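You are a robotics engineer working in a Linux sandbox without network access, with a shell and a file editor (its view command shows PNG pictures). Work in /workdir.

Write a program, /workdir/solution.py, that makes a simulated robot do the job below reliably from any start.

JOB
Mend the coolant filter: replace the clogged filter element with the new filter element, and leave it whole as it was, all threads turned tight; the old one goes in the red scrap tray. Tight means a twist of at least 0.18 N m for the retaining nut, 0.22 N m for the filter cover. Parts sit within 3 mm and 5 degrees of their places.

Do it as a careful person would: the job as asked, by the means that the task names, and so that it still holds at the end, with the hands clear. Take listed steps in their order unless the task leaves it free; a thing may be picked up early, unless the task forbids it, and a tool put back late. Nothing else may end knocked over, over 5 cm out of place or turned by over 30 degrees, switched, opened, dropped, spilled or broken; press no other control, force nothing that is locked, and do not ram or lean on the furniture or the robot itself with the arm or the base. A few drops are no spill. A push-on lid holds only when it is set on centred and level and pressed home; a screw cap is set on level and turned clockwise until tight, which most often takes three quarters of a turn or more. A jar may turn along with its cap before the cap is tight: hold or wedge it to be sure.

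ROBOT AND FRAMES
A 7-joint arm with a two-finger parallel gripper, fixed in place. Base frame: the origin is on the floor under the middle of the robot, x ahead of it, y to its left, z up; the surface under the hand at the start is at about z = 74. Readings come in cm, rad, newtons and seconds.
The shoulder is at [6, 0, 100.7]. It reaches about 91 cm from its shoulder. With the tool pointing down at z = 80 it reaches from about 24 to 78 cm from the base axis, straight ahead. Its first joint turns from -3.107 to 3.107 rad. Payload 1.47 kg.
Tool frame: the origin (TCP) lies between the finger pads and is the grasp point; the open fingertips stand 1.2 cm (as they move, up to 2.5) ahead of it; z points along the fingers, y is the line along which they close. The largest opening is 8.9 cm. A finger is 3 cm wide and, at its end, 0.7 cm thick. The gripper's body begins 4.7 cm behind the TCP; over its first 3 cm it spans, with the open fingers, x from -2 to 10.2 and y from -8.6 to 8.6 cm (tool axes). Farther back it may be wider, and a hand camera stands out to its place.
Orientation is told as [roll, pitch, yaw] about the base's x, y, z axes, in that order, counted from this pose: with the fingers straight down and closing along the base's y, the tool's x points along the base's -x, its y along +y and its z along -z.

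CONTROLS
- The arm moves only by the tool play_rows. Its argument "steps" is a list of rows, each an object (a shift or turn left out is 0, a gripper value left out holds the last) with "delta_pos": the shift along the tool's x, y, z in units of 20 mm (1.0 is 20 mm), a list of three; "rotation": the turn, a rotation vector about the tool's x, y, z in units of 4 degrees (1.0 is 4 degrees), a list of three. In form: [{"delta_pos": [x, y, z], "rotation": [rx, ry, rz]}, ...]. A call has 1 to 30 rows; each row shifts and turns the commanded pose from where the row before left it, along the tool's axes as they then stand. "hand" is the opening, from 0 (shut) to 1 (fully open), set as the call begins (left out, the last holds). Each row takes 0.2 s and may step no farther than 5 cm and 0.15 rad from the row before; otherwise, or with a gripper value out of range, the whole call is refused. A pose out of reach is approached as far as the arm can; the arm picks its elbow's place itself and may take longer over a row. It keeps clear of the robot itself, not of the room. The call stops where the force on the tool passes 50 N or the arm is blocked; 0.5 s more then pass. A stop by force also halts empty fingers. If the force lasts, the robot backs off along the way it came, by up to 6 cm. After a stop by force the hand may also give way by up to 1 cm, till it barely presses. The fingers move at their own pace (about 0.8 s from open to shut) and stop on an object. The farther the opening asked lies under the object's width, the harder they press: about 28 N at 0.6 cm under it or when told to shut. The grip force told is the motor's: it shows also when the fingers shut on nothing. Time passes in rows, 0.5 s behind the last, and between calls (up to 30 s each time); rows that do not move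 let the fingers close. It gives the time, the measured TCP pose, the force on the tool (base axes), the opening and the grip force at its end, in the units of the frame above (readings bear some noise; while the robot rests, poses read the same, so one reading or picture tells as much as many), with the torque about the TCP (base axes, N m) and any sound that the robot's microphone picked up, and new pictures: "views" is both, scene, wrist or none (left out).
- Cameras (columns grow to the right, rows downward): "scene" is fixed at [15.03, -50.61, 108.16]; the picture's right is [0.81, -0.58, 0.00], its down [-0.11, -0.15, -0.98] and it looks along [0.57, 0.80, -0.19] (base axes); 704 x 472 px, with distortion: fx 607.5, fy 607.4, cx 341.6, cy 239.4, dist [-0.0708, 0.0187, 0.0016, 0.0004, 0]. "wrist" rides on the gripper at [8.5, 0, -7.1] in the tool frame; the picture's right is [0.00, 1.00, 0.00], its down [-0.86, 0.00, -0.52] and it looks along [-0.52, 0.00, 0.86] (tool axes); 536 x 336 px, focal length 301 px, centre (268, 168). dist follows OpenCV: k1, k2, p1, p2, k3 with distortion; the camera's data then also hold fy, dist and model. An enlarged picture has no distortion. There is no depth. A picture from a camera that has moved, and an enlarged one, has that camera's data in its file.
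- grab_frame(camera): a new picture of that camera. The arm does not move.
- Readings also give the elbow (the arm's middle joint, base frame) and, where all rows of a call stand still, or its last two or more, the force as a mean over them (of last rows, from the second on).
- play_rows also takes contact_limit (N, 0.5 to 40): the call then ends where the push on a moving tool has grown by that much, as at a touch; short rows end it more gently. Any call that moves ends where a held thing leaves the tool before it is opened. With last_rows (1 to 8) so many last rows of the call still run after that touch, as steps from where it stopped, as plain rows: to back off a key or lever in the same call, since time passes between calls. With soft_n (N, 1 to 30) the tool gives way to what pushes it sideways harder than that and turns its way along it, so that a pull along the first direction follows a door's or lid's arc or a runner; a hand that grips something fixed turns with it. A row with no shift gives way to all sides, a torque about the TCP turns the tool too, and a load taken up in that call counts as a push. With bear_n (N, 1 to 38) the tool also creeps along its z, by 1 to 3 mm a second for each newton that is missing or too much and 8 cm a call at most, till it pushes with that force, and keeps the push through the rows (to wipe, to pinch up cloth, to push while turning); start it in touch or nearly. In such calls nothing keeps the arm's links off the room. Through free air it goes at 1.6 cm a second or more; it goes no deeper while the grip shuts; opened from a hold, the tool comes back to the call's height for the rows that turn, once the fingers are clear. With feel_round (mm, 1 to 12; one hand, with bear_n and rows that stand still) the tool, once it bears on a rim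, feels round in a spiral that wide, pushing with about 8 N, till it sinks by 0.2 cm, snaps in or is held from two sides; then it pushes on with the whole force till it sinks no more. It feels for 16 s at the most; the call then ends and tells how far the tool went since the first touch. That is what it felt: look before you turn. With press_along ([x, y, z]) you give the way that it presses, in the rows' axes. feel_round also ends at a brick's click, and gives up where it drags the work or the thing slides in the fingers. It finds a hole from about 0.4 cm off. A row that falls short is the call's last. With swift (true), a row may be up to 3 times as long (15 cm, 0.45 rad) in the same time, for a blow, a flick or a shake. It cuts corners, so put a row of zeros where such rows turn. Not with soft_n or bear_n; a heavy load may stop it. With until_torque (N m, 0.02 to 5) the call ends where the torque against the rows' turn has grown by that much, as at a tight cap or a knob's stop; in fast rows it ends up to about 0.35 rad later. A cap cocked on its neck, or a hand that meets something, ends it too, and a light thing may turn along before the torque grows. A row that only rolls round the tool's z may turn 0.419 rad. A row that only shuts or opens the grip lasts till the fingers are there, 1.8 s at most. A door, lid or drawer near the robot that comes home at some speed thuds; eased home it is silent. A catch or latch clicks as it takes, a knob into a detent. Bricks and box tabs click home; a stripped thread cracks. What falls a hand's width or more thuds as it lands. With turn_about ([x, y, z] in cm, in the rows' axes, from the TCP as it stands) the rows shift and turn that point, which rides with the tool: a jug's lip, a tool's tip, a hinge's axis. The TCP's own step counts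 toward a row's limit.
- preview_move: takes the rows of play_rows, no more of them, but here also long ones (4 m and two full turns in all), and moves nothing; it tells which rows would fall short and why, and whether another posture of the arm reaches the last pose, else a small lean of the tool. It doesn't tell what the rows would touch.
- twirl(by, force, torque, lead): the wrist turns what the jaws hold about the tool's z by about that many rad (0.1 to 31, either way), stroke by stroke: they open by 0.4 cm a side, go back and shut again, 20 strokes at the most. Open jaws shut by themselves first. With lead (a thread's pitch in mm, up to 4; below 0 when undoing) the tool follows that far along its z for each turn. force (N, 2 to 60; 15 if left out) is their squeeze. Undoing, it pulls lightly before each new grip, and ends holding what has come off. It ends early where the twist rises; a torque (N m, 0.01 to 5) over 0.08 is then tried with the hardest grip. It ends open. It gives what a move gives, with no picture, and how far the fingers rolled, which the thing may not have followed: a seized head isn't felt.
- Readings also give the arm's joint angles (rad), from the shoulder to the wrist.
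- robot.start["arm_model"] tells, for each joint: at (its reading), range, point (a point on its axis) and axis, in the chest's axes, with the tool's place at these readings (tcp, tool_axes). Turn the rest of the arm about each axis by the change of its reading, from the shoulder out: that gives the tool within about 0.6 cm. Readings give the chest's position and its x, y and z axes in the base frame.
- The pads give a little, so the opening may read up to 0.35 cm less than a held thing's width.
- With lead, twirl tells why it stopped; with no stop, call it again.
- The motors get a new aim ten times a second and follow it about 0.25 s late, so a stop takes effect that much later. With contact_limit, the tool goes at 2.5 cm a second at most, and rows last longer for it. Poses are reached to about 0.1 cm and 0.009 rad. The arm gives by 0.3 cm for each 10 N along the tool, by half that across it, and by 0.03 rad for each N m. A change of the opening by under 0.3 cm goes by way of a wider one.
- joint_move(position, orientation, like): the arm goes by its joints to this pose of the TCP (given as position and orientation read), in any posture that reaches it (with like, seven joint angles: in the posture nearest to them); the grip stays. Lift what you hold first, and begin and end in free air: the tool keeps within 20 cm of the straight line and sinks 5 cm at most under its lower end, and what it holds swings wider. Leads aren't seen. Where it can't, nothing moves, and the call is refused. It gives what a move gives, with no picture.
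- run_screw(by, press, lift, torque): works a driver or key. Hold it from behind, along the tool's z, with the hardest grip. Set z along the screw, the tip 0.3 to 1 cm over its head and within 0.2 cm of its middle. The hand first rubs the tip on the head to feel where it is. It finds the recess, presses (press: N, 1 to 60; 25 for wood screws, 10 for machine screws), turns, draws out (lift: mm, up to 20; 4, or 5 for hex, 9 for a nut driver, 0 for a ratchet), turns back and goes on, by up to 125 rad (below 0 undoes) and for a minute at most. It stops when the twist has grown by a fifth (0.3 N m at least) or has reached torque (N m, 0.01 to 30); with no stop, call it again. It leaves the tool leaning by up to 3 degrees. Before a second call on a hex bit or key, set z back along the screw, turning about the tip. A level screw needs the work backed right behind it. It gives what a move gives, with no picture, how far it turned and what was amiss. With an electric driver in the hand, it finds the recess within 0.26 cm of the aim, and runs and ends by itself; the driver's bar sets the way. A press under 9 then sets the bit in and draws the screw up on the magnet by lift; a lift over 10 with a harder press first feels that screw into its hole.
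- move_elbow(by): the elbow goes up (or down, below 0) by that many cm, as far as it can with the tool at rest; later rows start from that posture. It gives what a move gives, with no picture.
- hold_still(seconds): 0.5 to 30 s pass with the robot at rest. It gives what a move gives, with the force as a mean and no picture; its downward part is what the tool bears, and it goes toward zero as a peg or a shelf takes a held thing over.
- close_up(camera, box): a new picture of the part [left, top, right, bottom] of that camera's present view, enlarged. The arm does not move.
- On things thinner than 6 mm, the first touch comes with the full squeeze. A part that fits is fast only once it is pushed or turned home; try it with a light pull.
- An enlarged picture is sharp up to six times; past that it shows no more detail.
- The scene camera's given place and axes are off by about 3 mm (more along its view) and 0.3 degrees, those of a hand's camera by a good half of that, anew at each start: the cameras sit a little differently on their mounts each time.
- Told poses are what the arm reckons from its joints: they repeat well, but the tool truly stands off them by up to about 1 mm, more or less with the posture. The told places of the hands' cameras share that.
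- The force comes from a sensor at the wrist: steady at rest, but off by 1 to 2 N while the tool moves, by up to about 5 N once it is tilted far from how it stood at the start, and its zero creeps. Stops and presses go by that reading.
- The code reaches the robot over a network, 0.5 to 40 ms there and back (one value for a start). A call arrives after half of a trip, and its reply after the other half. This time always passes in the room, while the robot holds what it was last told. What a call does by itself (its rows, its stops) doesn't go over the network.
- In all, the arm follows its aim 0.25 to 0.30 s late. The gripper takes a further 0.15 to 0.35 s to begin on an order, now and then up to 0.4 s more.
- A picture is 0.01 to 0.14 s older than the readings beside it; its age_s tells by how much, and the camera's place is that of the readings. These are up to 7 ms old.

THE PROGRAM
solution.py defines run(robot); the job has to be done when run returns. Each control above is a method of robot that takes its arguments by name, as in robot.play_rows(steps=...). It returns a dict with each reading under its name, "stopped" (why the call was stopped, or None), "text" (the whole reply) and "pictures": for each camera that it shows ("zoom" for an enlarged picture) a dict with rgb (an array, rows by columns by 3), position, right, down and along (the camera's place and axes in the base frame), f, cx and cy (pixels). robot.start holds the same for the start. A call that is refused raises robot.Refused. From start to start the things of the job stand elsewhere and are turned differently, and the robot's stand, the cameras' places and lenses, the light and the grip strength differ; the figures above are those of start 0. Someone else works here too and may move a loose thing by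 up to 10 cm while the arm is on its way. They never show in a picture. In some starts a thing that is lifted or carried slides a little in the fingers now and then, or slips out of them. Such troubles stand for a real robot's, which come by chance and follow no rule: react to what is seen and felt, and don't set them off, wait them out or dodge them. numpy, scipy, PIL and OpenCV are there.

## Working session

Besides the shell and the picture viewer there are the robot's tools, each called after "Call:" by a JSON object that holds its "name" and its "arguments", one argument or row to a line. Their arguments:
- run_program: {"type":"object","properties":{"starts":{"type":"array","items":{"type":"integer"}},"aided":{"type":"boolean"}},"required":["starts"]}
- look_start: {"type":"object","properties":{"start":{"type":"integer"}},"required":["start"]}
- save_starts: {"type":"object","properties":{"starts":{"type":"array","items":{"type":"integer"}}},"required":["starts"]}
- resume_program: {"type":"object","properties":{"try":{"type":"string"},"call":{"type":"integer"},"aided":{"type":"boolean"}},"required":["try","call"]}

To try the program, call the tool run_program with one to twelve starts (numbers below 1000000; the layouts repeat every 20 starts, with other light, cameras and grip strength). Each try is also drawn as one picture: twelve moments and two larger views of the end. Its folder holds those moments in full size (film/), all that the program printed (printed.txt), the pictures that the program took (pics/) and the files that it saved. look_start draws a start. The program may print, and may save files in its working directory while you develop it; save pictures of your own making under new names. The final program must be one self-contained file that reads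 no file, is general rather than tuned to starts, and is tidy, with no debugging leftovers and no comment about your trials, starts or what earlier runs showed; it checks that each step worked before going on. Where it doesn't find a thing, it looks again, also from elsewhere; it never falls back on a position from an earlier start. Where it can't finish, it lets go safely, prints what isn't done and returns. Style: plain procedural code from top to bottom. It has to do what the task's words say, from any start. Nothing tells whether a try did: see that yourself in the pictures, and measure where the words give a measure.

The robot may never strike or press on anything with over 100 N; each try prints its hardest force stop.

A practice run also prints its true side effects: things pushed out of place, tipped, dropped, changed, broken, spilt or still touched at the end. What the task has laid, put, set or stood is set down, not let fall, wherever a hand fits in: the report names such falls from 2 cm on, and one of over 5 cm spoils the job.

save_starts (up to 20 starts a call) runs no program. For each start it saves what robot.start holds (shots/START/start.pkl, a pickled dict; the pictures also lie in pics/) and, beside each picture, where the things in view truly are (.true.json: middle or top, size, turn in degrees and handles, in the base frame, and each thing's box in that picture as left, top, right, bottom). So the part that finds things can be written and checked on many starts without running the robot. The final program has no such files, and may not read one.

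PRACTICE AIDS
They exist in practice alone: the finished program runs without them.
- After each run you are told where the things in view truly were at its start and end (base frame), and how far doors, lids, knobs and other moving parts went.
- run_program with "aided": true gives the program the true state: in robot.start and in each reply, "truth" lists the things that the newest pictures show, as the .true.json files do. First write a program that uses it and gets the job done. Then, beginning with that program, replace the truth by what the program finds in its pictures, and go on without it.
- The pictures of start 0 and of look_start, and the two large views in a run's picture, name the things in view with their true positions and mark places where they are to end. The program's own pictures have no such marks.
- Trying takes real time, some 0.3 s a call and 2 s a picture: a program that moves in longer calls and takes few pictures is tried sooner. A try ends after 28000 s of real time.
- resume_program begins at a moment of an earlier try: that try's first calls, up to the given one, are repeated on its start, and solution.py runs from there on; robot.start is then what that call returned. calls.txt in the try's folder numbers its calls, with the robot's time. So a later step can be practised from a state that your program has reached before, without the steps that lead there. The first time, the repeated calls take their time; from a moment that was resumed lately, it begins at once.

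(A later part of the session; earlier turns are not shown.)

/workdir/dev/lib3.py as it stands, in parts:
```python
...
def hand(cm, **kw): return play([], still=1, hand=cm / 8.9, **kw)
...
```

Call:
{"name": "run_program", "arguments": {
  "starts": [30,31,32,33,34,35,36,37,38,39]
}}

```text
start 30: the program ran to its end; ended at 2558 s after 1354 calls; force stops 0; side effects: none; picture: runs/028_start30/film.png
truly, at the start (base frame, cm): filter element middle [59.9, 46.3, 77.6], turned 161.0 degrees; retaining nut middle [50.9, 43.8, 86.1], turned -45.0 degrees; filter cover middle [50.9, 43.8, 83.5], turned -45.0 degrees; clogged filter element middle [50.9, 43.8, 81.6], turned -45.0 degrees; red scrap tray top [31.8, 64.3, 74.4], turned -45.0 degrees
truly, at the end (base frame, cm): filter element middle [62.5, 57.4, 76.0], turned -144.0 degrees; retaining nut middle [41.9, 32.8, 74.9], turned 171.0 degrees; filter cover middle [61.0, 27.1, 79.5], turned -2.0 degrees; clogged filter element middle [31.9, 64.8, 76.4], turned -68.0 degrees; red scrap tray top [31.8, 64.3, 74.4], turned -45.0 degrees; leaflet middle [77.9, 55.7, 87.3], turned -54.0 degrees; scrap tray middle [31.8, 64.3, 75.7], turned -45.0 degrees
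e new element cannot be gripped
[1818] reach failed new element dz 1.23 was ([62.38 57.29 75.97],[-0.57  0.82  0.  ]) now -
[1850] reach failed new element dz 1.23 was ([62.46 57.32 75.97],[-0.6  0.8  0. ]) now -
[1883] reach failed new element dz 1.23 was ([62.47 57.32 75.97],[-0.57  0.82  0.  ]) now -
[1915] reach failed new element dz 1.23 was ([62.5  57.34 75.97],[-0.58  0.81  0.  ]) now -
[1946] reach failed new element dz 1.23 was ([62.47 57.31 75.97],[-0.57  0.82  0.  ]) now -
[1976] reach failed new element dz 1.23 was ([62.44 57.31 75.97],[-0.57  0.82  0.  ]) now -
[2009] reach failed new element dz 1.23 was ([62.46 57.31 75.97],[-0.57  0.82  0.  ]) now -
[2039] reach failed new element dz 1.23 was ([62.39 57.3  75.97],[-0.57  0.82  0.  ]) now -
[2042] MISHAP the new element cannot be gripped
[2073] reach failed new element dz 1.23 was ([62.44 57.28 75.97],[-0.56  0.83  0.  ]) now -
[2104] reach failed new element dz 1.23 was ([62.46 57.31 75.97],[-0.58  0.82  0.  ]) now -
[2136] reach failed new element dz 1.23 was ([62.56 57.31 75.97],[-0.57  0.82  0.  ]) now -
[2166] reach failed new element dz 1.23 was ([62.48 57.31 75.97],[-0.58  0.82  0.  ]) now -
[2197] reach failed new element dz 1.23 was ([62.42 57.29 75.97],[-0.58  0.81  0.  ]) now -
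[2228] reach failed new element dz 1.23 was ([62.6  57.31 75.97],[-0.57  0.82  0.  ]) now -
[2260] reach failed new element dz 1.23 was ([62.54 57.34 75.97],[-0.57  0.82  0.  ]) now -
[2292] reach failed new element dz 1.23 was ([62.53 57.3  75.97],[-0.58  0.81  0.  ]) now -
[2296] MISHAP the new element cannot be gripped
[2329] reach failed new element dz 1.23 was ([62.38 57.34 75.97],[-0.57  0.82  0.  ]) now -
[2360] reach failed new element dz 1.23 was ([62.4  57.26 75.97],[-0.58  0.81  0.  ]) now -
[2390] reach failed new element dz 1.23 was ([62.48 57.31 75.97],[-0.56  0.83  0.  ]) now -
[2421] reach failed new element dz 1.23 was ([62.28 57.3  75.97],[-0.58  0.82  0.  ]) now -
[2453] reach failed new element dz 1.23 was ([62.42 57.36 75.97],[-0.58  0.81  0.  ]) now -
[2486] reach failed new element dz 1.23 was ([62.42 57.26 75.97],[-0.57  0.82  0.  ]) now -
[2517] reach failed new element dz 1.23 was ([62.5  57.32 75.97],[-0.57  0.82  0.  ]) now -
[2548] reach failed new element dz 1.23 was ([62.39 57.26 75.97],[-0.58  0.82  0.  ]) now -
[2552] MISHAP the new element cannot be gripped
Stopped: the new element cannot be gripped. Not done: fit the new element; screw the nut tight; screw the cover tight.

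start 31: the program ran to its end; ended at 816 s after 470 calls; force stops 0; side effects: none; picture: runs/028_start31/film.png
truly, at the start (base frame, cm): filter element middle [51.5, -19.7, 77.6], turned 113.0 degrees; retaining nut middle [57.0, 5.0, 86.1], turned -90.0 degrees; filter cover middle [57.0, 5.0, 83.5], turned -90.0 degrees; clogged filter element middle [57.0, 5.0, 81.6], turned -90.0 degrees; red scrap tray top [58.0, 33.0, 74.4], turned -90.0 degrees
truly, at the end (base frame, cm): filter element middle [57.0, 5.1, 81.6], turned 146.0 degrees; retaining nut middle [57.0, 5.0, 86.1], turned -4.0 degrees; filter cover middle [57.0, 5.0, 83.5], turned 121.0 degrees; clogged filter element middle [58.2, 32.8, 78.0], turned -63.0 degrees; red scrap tray top [58.0, 33.0, 74.4], turned -90.0 degrees; leaflet middle [81.0, 12.0, 87.3], turned -81.0 degrees; scrap tray middle [58.0, 33.0, 75.7], turned -90.0 degrees
[210] DROP retaining nut foot 7.61 [-6.58 -0.5  10.66]
[213] MISHAP the retaining nut slipped out of the fingers
[404] DROP new element foot 5.58 [-1.71 -7.83 11.9 ]
[408] MISHAP the new element slipped out of the fingers
[428] reach failed new element dz 6.31 was ([53.9  -5.45 77.59],[0. 0. 1.]) now ([48.4  -5.93 77.59],[0. 0. 1.])
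[634] DROP filter cover foot 15.98 [ 0.37 -0.9  25.9 ]
[636] MISHAP the filter cover slipped out of the fingers

start 32: the program ran to its end; ended at 584 s after 316 calls; force stops 0; side effects: none; picture: runs/028_start32/film.png
truly, at the start (base frame, cm): filter element middle [65.0, 4.1, 77.6], turned 43.0 degrees; retaining nut middle [57.0, 10.0, 86.1], turned -90.0 degrees; filter cover middle [57.0, 10.0, 83.5], turned -90.0 degrees; clogged filter element middle [57.0, 10.0, 81.6], turned -90.0 degrees; red scrap tray top [58.0, 38.0, 74.4], turned -90.0 degrees
truly, at the end (base frame, cm): filter element middle [57.0, 10.1, 81.6], turned 49.0 degrees; retaining nut middle [57.0, 10.0, 86.1], turned 28.0 degrees; filter cover middle [57.0, 10.0, 83.5], turned -14.0 degrees; clogged filter element middle [58.0, 38.9, 76.4], turned -142.0 degrees; red scrap tray top [58.0, 39.0, 74.4], turned -91.0 degrees; leaflet middle [86.6, 18.3, 87.3], turned -83.0 degrees; scrap tray middle [58.0, 39.0, 75.7], turned -91.0 degrees
[233] DROP clogged element foot 9.14 [ 0.26  5.6  15.54]
[236] MISHAP the clogged element slipped out of the fingers
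[247] reach failed clogged element dz 10.23 was ([57.91 27.66 76.01],[0.32 0.95 0.  ]) now -

start 33: the program ran to its end; ended at 1671 s after 1089 calls; force stops 0; side effects: filter old was dropped, not set down; picture: runs/028_start33/film.png
truly, at the start (base frame, cm): filter element middle [47.3, 24.8, 77.6], turned 84.0 degrees; retaining nut middle [54.4, 40.3, 86.1], turned -45.0 degrees; filter cover middle [54.4, 40.3, 83.5], turned -45.0 degrees; clogged filter element middle [54.4, 40.3, 81.6], turned -45.0 degrees; red scrap tray top [35.4, 60.8, 74.4], turned -45.0 degrees
truly, at the end (base frame, cm): filter element middle [47.3, 24.8, 77.6], turned 84.0 degrees; retaining nut middle [39.4, 35.2, 74.9], turned 76.0 degrees; filter cover middle [61.4, 23.3, 79.5], turned 0.0 degrees; clogged filter element middle [42.4, 66.8, 75.9], turned 47.0 degrees; red scrap tray top [36.1, 61.2, 74.4], turned -43.0 degrees; scrap tray middle [36.1, 61.2, 75.7], turned -43.0 degrees; leaflet middle [70.6, 56.8, 87.3], turned -38.0 degrees
 0.  ]) now -
[1078] MISHAP the clogged element cannot be gripped
[1099] reach failed clogged element dz 4.06 was ([43.44 67.58 75.93],[-0.74  0.68  0.  ]) now -
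[1124] reach failed clogged element dz 1.23 was ([43.46 67.55 75.93],[-0.74  0.68  0.  ]) now -
[1150] reach failed clogged element dz 1.23 was ([43.46 67.5  75.93],[-0.73  0.68  0.  ]) now -
[1176] reach failed clogged element dz 1.23 was ([43.44 67.46 75.93],[-0.73  0.68  0.  ]) now -
[1200] reach failed clogged element dz 1.23 was ([43.38 67.53 75.93],[-0.73  0.68  0.  ]) now -
[1224] reach failed clogged element dz 1.23 was ([43.42 67.5  75.93],[-0.73  0.68  0.  ]) now -
[1248] reach failed clogged element dz 1.23 was ([43.44 67.5  75.93],[-0.73  0.69  0.  ]) now -
[1271] reach failed clogged element dz 1.23 was ([43.38 67.45 75.93],[-0.73  0.69  0.  ]) now -
[1273] MISHAP the clogged element cannot be gripped
[1294] reach failed clogged element dz 4.06 was ([43.53 67.59 75.93],[-0.73  0.68  0.  ]) now -
[1319] reach failed clogged element dz 1.23 was ([43.31 67.47 75.93],[-0.74  0.67  0.  ]) now -
[1338] reach failed clogged element dz 4.06 was ([43.42 67.53 75.93],[-0.73  0.68  0.  ]) now -
[1362] reach failed clogged element dz 1.23 was ([43.42 67.42 75.93],[-0.73  0.68  0.  ]) now -
[1386] reach failed clogged element dz 1.23 was ([43.39 67.45 75.93],[-0.73  0.68  0.  ]) now -
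[1405] reach failed clogged element dz 4.06 was ([43.39 67.53 75.93],[-0.73  0.69  0.  ]) now -
[1428] reach failed clogged element dz 1.23 was ([43.32 67.39 75.93],[-0.73  0.68  0.  ]) now -
[1453] reach failed clogged element dz 1.23 was ([43.48 67.53 75.93],[-0.73  0.68  0.  ]) now -
[1455] MISHAP the clogged element cannot be gripped
[1481] reach failed clogged element dz 1.23 was ([43.45 67.56 75.93],[-0.73  0.68  0.  ]) now -
[1505] reach failed clogged element dz 1.23 was ([43.57 67.56 75.93],[-0.73  0.68  0.  ]) now -
[1530] reach failed clogged element dz 1.23 was ([43.42 67.49 75.93],[-0.73  0.68  0.  ]) now -
[1557] reach failed clogged element dz 1.23 was ([43.47 67.5  75.93],[-0.73  0.68  0.  ]) now -
[1581] reach failed clogged element dz 1.23 was ([43.4  67.56 75.93],[-0.73  0.68  0.  ]) now -
[1607] reach failed clogged element dz 1.23 was ([43.46 67.5  75.93],[-0.73  0.68  0.  ]) now -
[1664] MISHAP the clogged element cannot be gripped
Stopped: the clogged element cannot be gripped. Not done: put the clogged element in the scrap tray; fit the new element; screw the nut tight; screw the cover tight.

start 34: the program ran to its end; ended at 1040 s after 630 calls; force stops 0; side effects: none; picture: runs/028_start34/film.png
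truly, at the start (base frame, cm): filter element middle [60.5, -12.8, 77.6], turned 23.0 degrees; retaining nut middle [62.0, 0.0, 86.1], turned -90.0 degrees; filter cover middle [62.0, 0.0, 83.5], turned -90.0 degrees; clogged filter element middle [62.0, 0.0, 81.6], turned -90.0 degrees; red scrap tray top [63.0, 28.0, 74.4], turned -90.0 degrees
truly, at the end (base frame, cm): filter element middle [62.0, 0.0, 81.6], turned 178.0 degrees; retaining nut middle [62.0, 0.0, 86.1], turned -94.0 degrees; filter cover middle [62.0, 0.0, 83.5], turned -15.0 degrees; clogged filter element middle [63.2, 29.2, 76.4], turned -12.0 degrees; leaflet middle [88.9, -2.3, 87.3], turned -80.0 degrees; scrap tray middle [62.5, 29.9, 75.7], turned -70.0 degrees
[211] DROP retaining nut foot 3.0 [-13.     1.     5.94]
[213] MISHAP the retaining nut slipped out of the fingers
[261] DROP clogged element foot 6.4 [ 0.55 11.11 12.76]
[264] MISHAP the clogged element slipped out of the fingers
[320] DROP new element foot 11.47 [-0.53 -4.42 17.94]
[323] MISHAP the new element slipped out of the fingers
[454] DROP retaining nut foot 14.54 [-1.78  0.15 17.53]
[456] MISHAP the retaining nut slipped out of the fingers
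[481] reach failed retaining nut dz 4.36 was ([61.89  5.39 75.28],[ 0.99 -0.1   0.  ]) now ([62.13  6.31 75.88],[-0.99 -0.1   0.  ])
[536] reach failed retaining nut dz 4.33 was ([55.04 28.04 75.28],[ 0.38 -0.93  0.  ]) now ([54.95 27.8  75.28],[ 0.35 -0.94  0.  ])
[548] reach failed retaining nut dz 4.52 was ([54.95 27.8  75.28],[ 0.35 -0.94  0.  ]) now ([55.07 27.74 75.28],[ 0.31 -0.95  0.  ])
[586] reach failed retaining nut dz 4.56 was ([54.76 27.83 75.28],[ 0.27 -0.96  0.  ]) now ([54.77 27.81 75.28],[ 0.23 -0.97  0.  ])
[598] reach failed retaining nut dz 4.45 was ([54.77 27.81 75.28],[ 0.23 -0.97  0.  ]) now ([53.26 27.35 75.28],[-0.22  0.98  0.  ])
[667] MISHAP the retaining nut slipped out of the fingers

start 35: the program ran to its end; ended at 1238 s after 780 calls; force stops 0; side effects: none; picture: runs/028_start35/film.png
truly, at the start (base frame, cm): filter element middle [60.2, -26.6, 77.6], turned -107.0 degrees; retaining nut middle [62.0, -5.0, 86.1], turned -90.0 degrees; filter cover middle [62.0, -5.0, 83.5], turned -90.0 degrees; clogged filter element middle [62.0, -5.0, 81.6], turned -90.0 degrees
truly, at the end (base frame, cm): filter element middle [62.0, -5.0, 81.6], turned -80.0 degrees; retaining nut middle [62.0, -5.0, 86.1], turned 84.0 degrees; filter cover middle [62.0, -5.0, 83.5], turned 69.0 degrees; clogged filter element middle [63.5, 22.6, 76.4], turned 29.0 degrees; red scrap tray top [63.0, 23.3, 74.4], turned -90.0 degrees; leaflet middle [84.9, 7.1, 87.3], turned -91.0 degrees; scrap tray middle [63.0, 23.3, 75.7], turned -90.0 degrees
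[104] MISHAP the filter cover slipped out of the fingers
[125] MISHAP the arm was held up
[156] DROP filter cover foot 12.38 [-5.45  0.42 22.2 ]
[159] MISHAP the filter cover slipped out of the fingers
[170] reach failed filter cover dz 9.93 was ([45.46 -1.86 76.93],[ 0.59 -0.81  0.  ]) now -
[346] DROP retaining nut foot 6.8 [-4.53 -5.35  9.75]
[349] MISHAP the retaining nut slipped out of the fingers
[451] MISHAP the retaining nut slipped out of the fingers
[517] reach failed retaining nut dz 10.67 was ([ 47.03 -21.97  75.38],[-0.92 -0.38 -0.  ]) now ([ 45.66 -19.88  75.38],[-0.83 -0.56  0.  ])
[534] MISHAP the retaining nut slipped out of the fingers
[619] MISHAP the retaining nut slipped out of the fingers
[787] DROP clogged element foot 6.4 [ 0.56 15.78 12.8 ]
[790] MISHAP the clogged element slipped out of the fingers
[803] reach failed clogged element dz 10.23 was ([63.83 10.22 74.59],[0.06 0.88 0.47]) now ([62.31 11.41 77.61],[-0.02  0.83  0.56])
[885] DROP retaining nut foot 11.36 [-3.33 -3.93 14.44]
[888] MISHAP the retaining nut slipped out of the fingers
[907] reach failed retaining nut dz 10.68 was ([53.35 -9.07 75.38],[ 0.99 -0.16  0.  ]) now ([52.98 -8.05 74.28],[ 0.5  -0.43  0.75])
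[912] reach failed retaining nut dz 10.87 was ([52.98 -8.05 74.28],[ 0.5  -0.43  0.75]) now ([52.72 -8.78 74.93],[ 0.  0. -1.])
[980] MISHAP the retaining nut slipped out of the fingers

start 36: the program ran to its end; ended at 969 s after 613 calls; force stops 0; side effects: none; picture: runs/028_start36/film.png
truly, at the start (base frame, cm): filter element middle [48.5, -8.1, 77.6], turned -86.0 degrees; retaining nut middle [57.0, 0.0, 86.1], turned -90.0 degrees; filter cover middle [57.0, 0.0, 83.5], turned -90.0 degrees; clogged filter element middle [57.0, 0.0, 81.6], turned -90.0 degrees; red scrap tray top [58.0, 28.0, 74.4], turned -90.0 degrees
truly, at the end (base frame, cm): filter element middle [57.0, 0.0, 81.6], turned -66.0 degrees; retaining nut middle [57.0, 0.0, 86.1], turned -124.0 degrees; filter cover middle [57.0, 0.0, 83.5], turned -41.0 degrees; clogged filter element middle [58.4, 28.1, 76.4], turned 30.0 degrees; red scrap tray top [58.0, 28.0, 74.4], turned -90.0 degrees; leaflet middle [78.1, -12.4, 87.3], turned -70.0 degrees; scrap tray middle [58.0, 28.0, 75.7], turned -90.0 degrees
[200] DROP retaining nut foot 11.49 [-4.38  0.87 14.49]
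[204] MISHAP the retaining nut slipped out of the fingers
[220] reach failed retaining nut dz 5.03 was ([50.96  6.85 74.88],[ 0.  0. -1.]) now ([51.15  6.76 75.42],[ 0.61 -0.34 -0.72])
[229] reach failed retaining nut dz 1.68 was ([51.15  6.76 75.42],[ 0.61 -0.34 -0.72]) now ([50.79  7.08 75.46],[ 0.33 -0.07 -0.94])
[239] reach failed retaining nut dz 1.91 was ([50.79  7.08 75.46],[ 0.33 -0.07 -0.94]) now ([51.37  7.05 75.27],[ 0.68  0.17 -0.72])
[347] MISHAP the retaining nut slipped out of the fingers
[372] reach failed retaining nut dz 3.86 was ([48.15 13.24 74.88],[0. 0. 1.]) now ([42.95 16.96 74.88],[0. 0. 1.])
[412] MISHAP the clogged element slipped out of the fingers
[436] DROP clogged element foot 4.93 [ 1.03 22.47 11.38]
[439] MISHAP the clogged element slipped out of the fingers
[493] DROP new element foot 13.29 [-2.67 -2.55 19.72]
[496] MISHAP the new element slipped out of the fingers
[631] DROP retaining nut foot 12.98 [-3.28  0.66 15.99]
[634] MISHAP the retaining nut slipped out of the fingers
[654] MISHAP the retaining nut slipped out of the fingers
[824] DROP filter cover foot 3.33 [ -0.65 -12.33  13.26]
[827] MISHAP the filter cover slipped out of the fingers
[850] MISHAP the arm was held up
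[851] MISHAP the arm was held up

start 37: the program ran to its end; ended at 665 s after 370 calls; force stops 0; side effects: none; picture: runs/028_start37/film.png
truly, at the start (base frame, cm): filter element middle [48.5, -11.0, 77.6], turned 91.0 degrees; retaining nut middle [62.0, 0.0, 86.1], turned -90.0 degrees; filter cover middle [62.0, 0.0, 83.5], turned -90.0 degrees; clogged filter element middle [62.0, 0.0, 81.6], turned -90.0 degrees; red scrap tray top [63.0, 28.0, 74.4], turned -90.0 degrees; scrap tray middle [63.0, 28.0, 75.7], turned -90.0 degrees
truly, at the end (base frame, cm): filter element middle [62.0, 0.0, 81.6], turned -29.0 degrees; retaining nut middle [62.0, 0.0, 86.1], turned 22.0 degrees; filter cover middle [62.0, 0.0, 83.5], turned -15.0 degrees; clogged filter element middle [63.3, 28.3, 76.4], turned -112.0 degrees; red scrap tray top [63.0, 28.1, 74.4], turned -90.0 degrees; leaflet middle [89.5, -10.4, 87.3], turned -81.0 degrees; scrap tray middle [63.0, 28.1, 75.7], turned -90.0 degrees
[236] DROP clogged element foot 6.4 [ 0.47 20.36 12.77]
[239] MISHAP the clogged element slipped out of the fingers
[291] DROP new element foot 11.38 [-3.51 -2.89 17.8 ]
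[295] MISHAP the new element slipped out of the fingers

start 38: the program ran to its end; ended at 478 s after 309 calls; force stops 0; side effects: none; picture: runs/028_start38/film.png
truly, at the start (base frame, cm): filter element middle [49.5, -13.1, 77.6], turned 25.0 degrees; retaining nut middle [57.0, 5.0, 86.1], turned -90.0 degrees; filter cover middle [57.0, 5.0, 83.5], turned -90.0 degrees; clogged filter element middle [57.0, 5.0, 81.6], turned -90.0 degrees; red scrap tray top [58.0, 33.0, 74.4], turned -90.0 degrees
truly, at the end (base frame, cm): filter element middle [50.1, -13.5, 77.6], turned 24.0 degrees; retaining nut middle [57.0, 5.0, 86.1], turned -90.0 degrees; filter cover middle [44.0, 3.9, 76.9], turned 24.0 degrees; clogged filter element middle [57.0, 5.0, 81.6], turned -90.0 degrees; red scrap tray top [58.0, 33.0, 74.4], turned -90.0 degrees; leaflet middle [85.3, -3.7, 87.3], turned -88.0 degrees
[110] DROP filter cover foot 10.37 [ 2.5  -6.07 20.23]
[113] MISHAP the filter cover slipped out of the fingers
[159] MISHAP the slanting grip missed the filter cover
[202] MISHAP the slanting grip missed the filter cover
[246] MISHAP the slanting grip missed the filter cover
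[292] MISHAP the slanting grip missed the filter cover
[336] MISHAP the slanting grip missed the filter cover
[380] MISHAP the slanting grip missed the filter cover
[423] MISHAP the slanting grip missed the filter cover
[470] MISHAP the slanting grip missed the filter cover
Stopped: the slanting grip missed the filter cover. Not done: take the cover off; take the nut off; put the clogged element in the scrap tray; fit the new element; screw the nut tight; screw the cover tight.

start 39: the program ran to its end; ended at 158 s after 99 calls; force stops 0; side effects: none; picture: runs/028_start39/film.png
truly, at the start (base frame, cm): filter element middle [71.6, -8.6, 77.6], turned 18.0 degrees; retaining nut middle [62.0, -5.0, 86.1], turned -90.0 degrees; filter cover middle [62.0, -5.0, 83.5], turned -90.0 degrees; clogged filter element middle [62.0, -5.0, 81.6], turned -90.0 degrees; red scrap tray top [63.0, 23.0, 74.4], turned -90.0 degrees
truly, at the end (base frame, cm): filter element middle [71.6, -8.6, 77.6], turned 18.0 degrees; retaining nut middle [62.0, -5.0, 86.1], turned -90.0 degrees; filter cover middle [63.3, -7.3, 88.3], turned -9.0 degrees; clogged filter element middle [62.0, -5.0, 81.6], turned -90.0 degrees; red scrap tray top [63.0, 23.0, 74.4], turned -90.0 degrees; leaflet middle [85.7, -16.2, 87.3], turned -90.0 degrees
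[108] DROP filter cover foot 14.31 [-0.23 -4.43 24.16]
[111] MISHAP the filter cover slipped out of the fingers
[128] MISHAP the arm was held up
[130] MISHAP the arm was held up
[135] MISHAP the arm was held up
[138] MISHAP the arm was held up
[143] MISHAP the arm was held up
[146] MISHAP the arm was held up
[150] MISHAP the arm was held up
[153] MISHAP the arm was held up
Stopped: the arm was held up. Not done: take the cover off; take the nut off; put the clogged element in the scrap tray; fit the new element; screw the nut tight; screw the cover tight.
```

```bash
cd /workdir && cat > dev/lg.sh <<'E'
#!/bin/bash
# lg.sh run from to : the log between two robot times
awk -v a=$2 -v b=$3 '{t=substr($1,2)+0; if (t>=a && t<=b) print}' runs/$1/log.txt | grep -v "fit_on_post\|  spot \|play 0 {'hand': 0\.[1-9]\|play 0 {'hand': 1" | sed -E 's/ Tz -?[0-9.]+//; s/\{.hand.: [0-9.]+\}/H/; s/: the force on the tool//; s/stopped in row/st/; s/contact_limit/cl/; s/  +/ /g' | if [ -z "$4" ]; then sed -E 's/ j \[[^]]*\]//'; else cat; fi | cut -c1-170
E
chmod +x dev/lg.sh; dev/lg.sh 028_start38 132 162; echo; dev/lg.sh 028_start39 111 136; echo; dev/lg.sh 028_start35 118 127 j; echo; dev/lg.sh 028_start36 845 853 j
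```

```text
[133] play 10 {'cl': 2.5} -> 59.18 -8.14 82.08 F -0.3 0.1 0.5 op 8.19 
[133] fit_near v10 filter cover [59.19 -8.15 76.93] [ 0.14 -0.99 0. ] = (0.54,[59.16 -8.27 77.22],[ 0.15 -0.99 -0.01])
[134] play 1 -> 59.17 -8.32 82.11 F 0.0 0.3 0.3 op 8.19 
[136] play 8 {'cl': 2.5} -> 59.16 -8.27 78.12 F 0.0 0.7 0.3 op 8.19 
[136] fit_near v11 filter cover [59.16 -8.27 77.22] [ 0.15 -0.99 -0.01] = (0.34,[59.2 -8.24 77.24],[ 0.15 -0.99 -0.01])
[136] search v11 filter cover (0.34,[59.19 -8.14 76.93],[ 0.11 -0.99 0. ])
[136] reach_for filter cover 0 = 5.8
[139] play 0 H -> 59.16 -8.27 78.13 F -0.1 0.7 0.4 op 5.68 
[139] close_on filter cover 5.8 = True
[140] play 3 -> 59.08 -8.24 81.13 F -0.6 0.5 -1.3 op 5.68 
[140] > quarter_turn filter cover
[140] turning_place filter cover = ([44. 3.97 74.03],5.11)
[140] > put [44. 3.97 74.03] 5.11
[144] play 10 -> 43.99 3.94 80.83 F -0.2 0.5 -0.9 op 5.68 
[144] play 1 -> 44.0 3.92 80.81 F -0.3 0.5 -0.8 op 5.68 
[148] play 28 {'cl': 3} -> 44.04 3.94 78.14 F -0.1 0.5 -0.1 op 5.68 st 16 
[150] play 3 -> 44.01 3.98 87.14 F 0.0 0.3 0.5 op 7.68 
[151] play 1 -> 43.98 3.96 89.01 F -0.1 0.3 0.3 op 7.68 
[151] fit_near v12 filter cover [44. 3.97 76.93] [ 0.38 -0.92 -0.01] = (0.67,[44.01 4.01 76.93],[ 0.39 -0.92 0. ])
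[154] play 5 -> 45.87 -0.25 88.02 F 0.3 1.2 -0.6 op 7.99 
[155] play 2 -> 45.87 -0.38 82.4 F 0.6 1.0 0.1 op 7.99 
[157] play 17 {'cl': 3} -> 45.93 -0.36 81.34 F 0.5 1.4 0.1 op 7.99 st 6 
[159] play 0 H -> 45.8 -0.31 81.32 F 0.2 1.3 -0.3 op 4.59 
[159] close_on filter cover 5.8 = False
[159] MISHAP the slanting grip missed the filter cover
[159] > get_clear
[162] play 9 -> 45.84 -0.34 90.11 F 0.2 1.3 -0.3 op 6.6 

[111] play 1 -> 61.62 -12.58 95.01 F -0.7 -0.1 -0.4 op 6.6 
[111] MISHAP the filter cover slipped out of the fingers
[111] > get_clear
[114] play 2 -> 61.58 -12.58 97.02 F -0.1 0.4 0.0 op 8.6 
[114] play 1 -> 61.59 -12.59 97.0 F -0.1 0.4 -0.1 op 8.6 
[114] > park filter cover
[114] > find filter cover
[118] play 7 -> 57.01 -5.99 104.05 F 0.3 -0.2 0.2 op 8.87 
[118] search v8 filter cover (0.3,[ 65.65 -10.8 76.89],[-0.03 -1. 0. ])
[118] fit_near v8 filter cover [ 65.65 -10.8 76.89] [-0.03 -1. 0. ] = (0.28,[ 65.44 -10.63 77.49],[-0.02 -1. 0. ])
[118] choose_grip filter cover 0 = (-1.6,2.3,5.8)
[125] play J [ 57.05 -6.01 103.99] -> 57.06 -5.98 103.94 F 0.1 -0.2 0.2 op 8.19 
[128] MISHAP the arm was held up
[128] play 10 -> 65.91 -13.4 88.49 F -3.9 -1.1 21.5 op 8.25 
[128] > get_clear
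[130] MISHAP the arm was held up
[130] play 2 -> 65.59 -13.13 88.8 F 0.3 0.0 0.0 op 8.87 
[130] > get_clear
[132] play 2 -> 65.55 -13.1 90.83 F -0.2 -0.2 -0.3 op 8.87 
[133] play 1 -> 65.56 -13.12 90.8 F -0.3 0.0 -0.1 op 8.87 
[133] > park filter cover
[133] choose_grip filter cover 0 = (-1.6,2.3,5.8)
[135] MISHAP the arm was held up
[135] play 2 -> 65.8 -13.22 88.34 F -4.1 -0.7 19.6 op 8.19 
[135] > get_clear

[118] play 11 {'cl': 4} -> 61.99 -5.04 88.39 F 0.2 0.2 0.2 op 7.6 j [-0.28 0.4 0.22 1.77 -0.1 0.99 -2.43] 
[122] play 13 -> 62.04 -4.98 88.47 F 0.4 0.2 0.2 op 7.2 j [ 0.35 0.43 -0.51 1.78 0.24 0.99 2.27] 
[124] play 0 H -> 62.02 -4.91 88.42 F -2.3 1.3 1.1 op 5.8 j [ 0.35 0.43 -0.5 1.78 0.24 0.99 2.27] 
[124] close_on filter cover 5.8 = True
[125] MISHAP the arm was held up
[125] play 13 -> 62.04 -4.87 88.38 F -0.7 1.5 0.1 op 5.83 j [ 0.26 0.42 -0.4 1.78 0.19 0.99 1.7 ] st 4: the held thing left th 
[125] > get_clear

[846] play 0 H -> 55.49 -15.15 83.94 F 0.2 0.6 1.8 op 5.85 j [-0.31 0.32 0.01 2.02 -0.01 0.8 -2.49] 
[846] close_on filter cover 5.8 = True
[848] play 3 -> 55.53 -15.17 86.86 F 0.7 0.3 -1.6 op 5.85 j [-0.31 0.27 0.02 1.99 -0. 0.88 -2.49] 
[850] MISHAP the arm was held up
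[850] play 10 -> 57.07 -0.32 99.79 F -1.8 -4.3 14.0 op 5.81 j [-0.15 0.12 0.16 1.81 -0.04 1.21 -2.47] 
[850] > get_clear
[851] MISHAP the arm was held up
[851] play 2 -> 56.94 -0.06 100.65 F 0.4 -0.1 -1.2 op 5.81 j [-0.16 0.12 0.16 1.79 0. 1.24 -2.5 ] 
[851] > get_clear
[852] play 2 -> 56.88 -0.08 102.6 F 0.6 0.0 -1.6 op 5.81 j [-0.16 0.1 0.16 1.75 -0.02 1.29 -2.49] 
[853] play 1 -> 56.89 -0.09 102.6 F 0.5 0.4 -1.4 op 5.81 j [-0.16 0.1 0.16 1.75 -0.02 1.29 -2.49] 
[853] > park filter cover
[853] free_spot = [ 55.9 -18.99 73.98]
[853] > put [ 55.9 -18.99 73.98]
```

```bash
cd /workdir && dev/lg.sh 028_start35 98 119; dev/lg.sh 028_start36 820 847; ls runs/028_start38/film runs/028_start39/film runs/028_start36/film | tr '\n' ' '; ls runs/028_start38/pics | grep png | tr '\n' ' '
```

```text
[98] play 13 -> 62.05 -4.98 88.57 F -0.5 0.5 0.5 op 5.8 
[99] play 1 -> 62.05 -4.96 88.98 F 0.1 0.2 -1.0 op 5.8 
[104] MISHAP the filter cover slipped out of the fingers
[104] play 19 {'cl': 10} -> 62.04 -4.92 98.13 F 0.1 0.3 0.1 op 0.0 st 19: the held thing left t 
[104] > get_clear
[107] play 2 -> 62.02 -4.94 100.14 F 0.0 0.1 0.1 op 2.02 
[107] play 1 -> 62.03 -4.94 100.16 F 0.2 0.1 0.0 op 2.02 
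[107] > park filter cover
[107] > find filter cover
[111] play 5 -> 56.62 0.99 104.03 F 0.1 0.2 0.0 op 8.89 
[111] search v8 filter cover (0.25,[76.96 -5.45 76.93],[-0.84 0.54 0. ])
[111] fit_near v8 filter cover [76.96 -5.45 76.93] [-0.84 0.54 0. ] = (0.25,[76.94 -5.48 76.93],[-0.84 0.54 0. ])
[115] play 7 -> 62.06 -5.0 93.41 F 0.3 0.1 0.0 op 7.6 
[118] play 11 {'cl': 4} -> 61.99 -5.04 88.39 F 0.2 0.2 0.2 op 7.6 
[821] play 7 {'cl': 2.5} -> 55.91 -19.0 83.87 F 0.7 0.0 -0.3 op 8.19 
[821] fit_near v73 filter cover [ 55.9 -19. 79.48] [0. 0. 1.] = (0.5,[ 55.94 -19.01 79.48],[0. 0. 1.])
[821] reach_for filter cover 0 = 5.8
[823] play 0 H -> 55.91 -19.0 83.91 F 0.6 0.2 -0.3 op 5.77 
[823] close_on filter cover 5.8 = True
[824] play 3 -> 55.96 -18.98 86.96 F 1.0 0.1 -1.4 op 5.77 
[824] DROP filter cover foot 3.33 [ -0.65 -12.33 13.26]
[825] play 4 H -> 56.33 -11.0 88.92 F 0.8 0.2 -0.7 op 6.55 
[826] play 2 -> 56.46 -7.66 91.89 F 0.9 0.2 -0.6 op 6.55 
[827] play 1 -> 56.51 -7.7 94.91 F 0.7 0.1 0.0 op 6.55 
[827] MISHAP the filter cover slipped out of the fingers
[827] > get_clear
[829] play 2 -> 56.51 -7.67 96.91 F 0.6 0.4 -0.3 op 8.54 
[830] play 1 -> 56.52 -7.67 96.89 F 0.3 0.2 -0.5 op 8.54 
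[830] > screw_on filter cover
[830] > bring_over_post filter cover
[830] > find filter cover
[833] play 7 -> 51.44 -1.52 104.01 F 0.7 0.0 -0.8 op 8.89 
[833] search v74 filter cover (0.62,[ 55.46 -15.23 79.48],[0. 0. 1.])
[833] fit_near v74 filter cover [ 55.46 -15.23 79.48] [0. 0. 1.] = (0.62,[ 55.46 -15.24 79.48],[0. 0. 1.])
[833] choose_grip filter cover 0 = (2.2,0,5.8)
[838] play 9 -> 55.45 -15.27 92.89 F 0.3 -0.1 -0.7 op 8.15 
[838] fit_near v75 filter cover [ 55.46 -15.24 79.48] [0. 0. 1.] = (0.69,[ 55.46 -15.23 79.48],[0. 0. 1.])
[839] play 1 -> 55.45 -15.27 92.88 F 0.8 0.4 -0.4 op 8.15 
[842] play 12 {'cl': 2.5} -> 55.48 -15.26 87.24 F 0.3 0.3 -0.2 op 8.15 
[842] fit_near v76 filter cover [ 55.46 -15.23 79.48] [0. 0. 1.] = (0.66,[ 55.5 -15.18 79.48],[0. 0. 1.])
[843] play 1 -> 55.51 -15.15 87.23 F 0.4 0.3 -0.4 op 8.15 
[844] play 7 {'cl': 2.5} -> 55.5 -15.16 83.9 F 0.8 0.3 -0.3 op 8.15 
[844] fit_near v77 filter cover [ 55.5 -15.18 79.48] [0. 0. 1.] = (0.48,[ 55.53 -15.22 79.48],[0. 0. 1.])
[844] reach_for filter cover 0 = 5.8
[846] play 0 H -> 55.49 -15.15 83.94 F 0.2 0.6 1.8 op 5.85 
[846] close_on filter cover 5.8 = True
runs/028_start36/film: 00_0s.png 01_45s.png 02_80s.png 03_115s.png 04_168s.png 05_236s.png 06_330s.png 07_459s.png 08_634s.png 09_746s.png 10_871s.png 11_969s.png  runs/028_start38/film: 00_0s.png 01_24s.png 02_52s.png 03_76s.png 04_99s.png 05_127s.png 06_169s.png 07_212s.png 08_265s.png 09_330s.png 10_407s.png 11_478s.png  runs/028_start39/film: 00_0s.png 01_13s.png 02_24s.png 03_51s.png 04_65s.png 05_76s.png 06_87s.png 07_98s.png 08_109s.png 09_132s.png 10_147s.png 11_158s.png 000_scene.png 000_wrist.png 004_wrist.png 006_wrist.png 011_wrist.png 015_wrist.png 020_wrist.png 023_wrist.png 027_wrist.png 032_wrist.png 088_wrist.png 093_wrist.png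 096_wrist.png 100_wrist.png 112_wrist.png 126_wrist.png 129_wrist.png 132_wrist.png 146_wrist.png 160_wrist.png 163_wrist.png 166_wrist.png 180_wrist.png 193_wrist.png 196_wrist.png 200_wrist.png 213_wrist.png 226_wrist.png 229_wrist.png 232_wrist.png 245_wrist.png 259_wrist.png 262_wrist.png 265_wrist.png 278_wrist.png 291_wrist.png 294_wrist.png 297_wrist.png 310_wrist.png 323_wrist.png 326_wrist.png 329_wrist.png 342_wrist.png 
```

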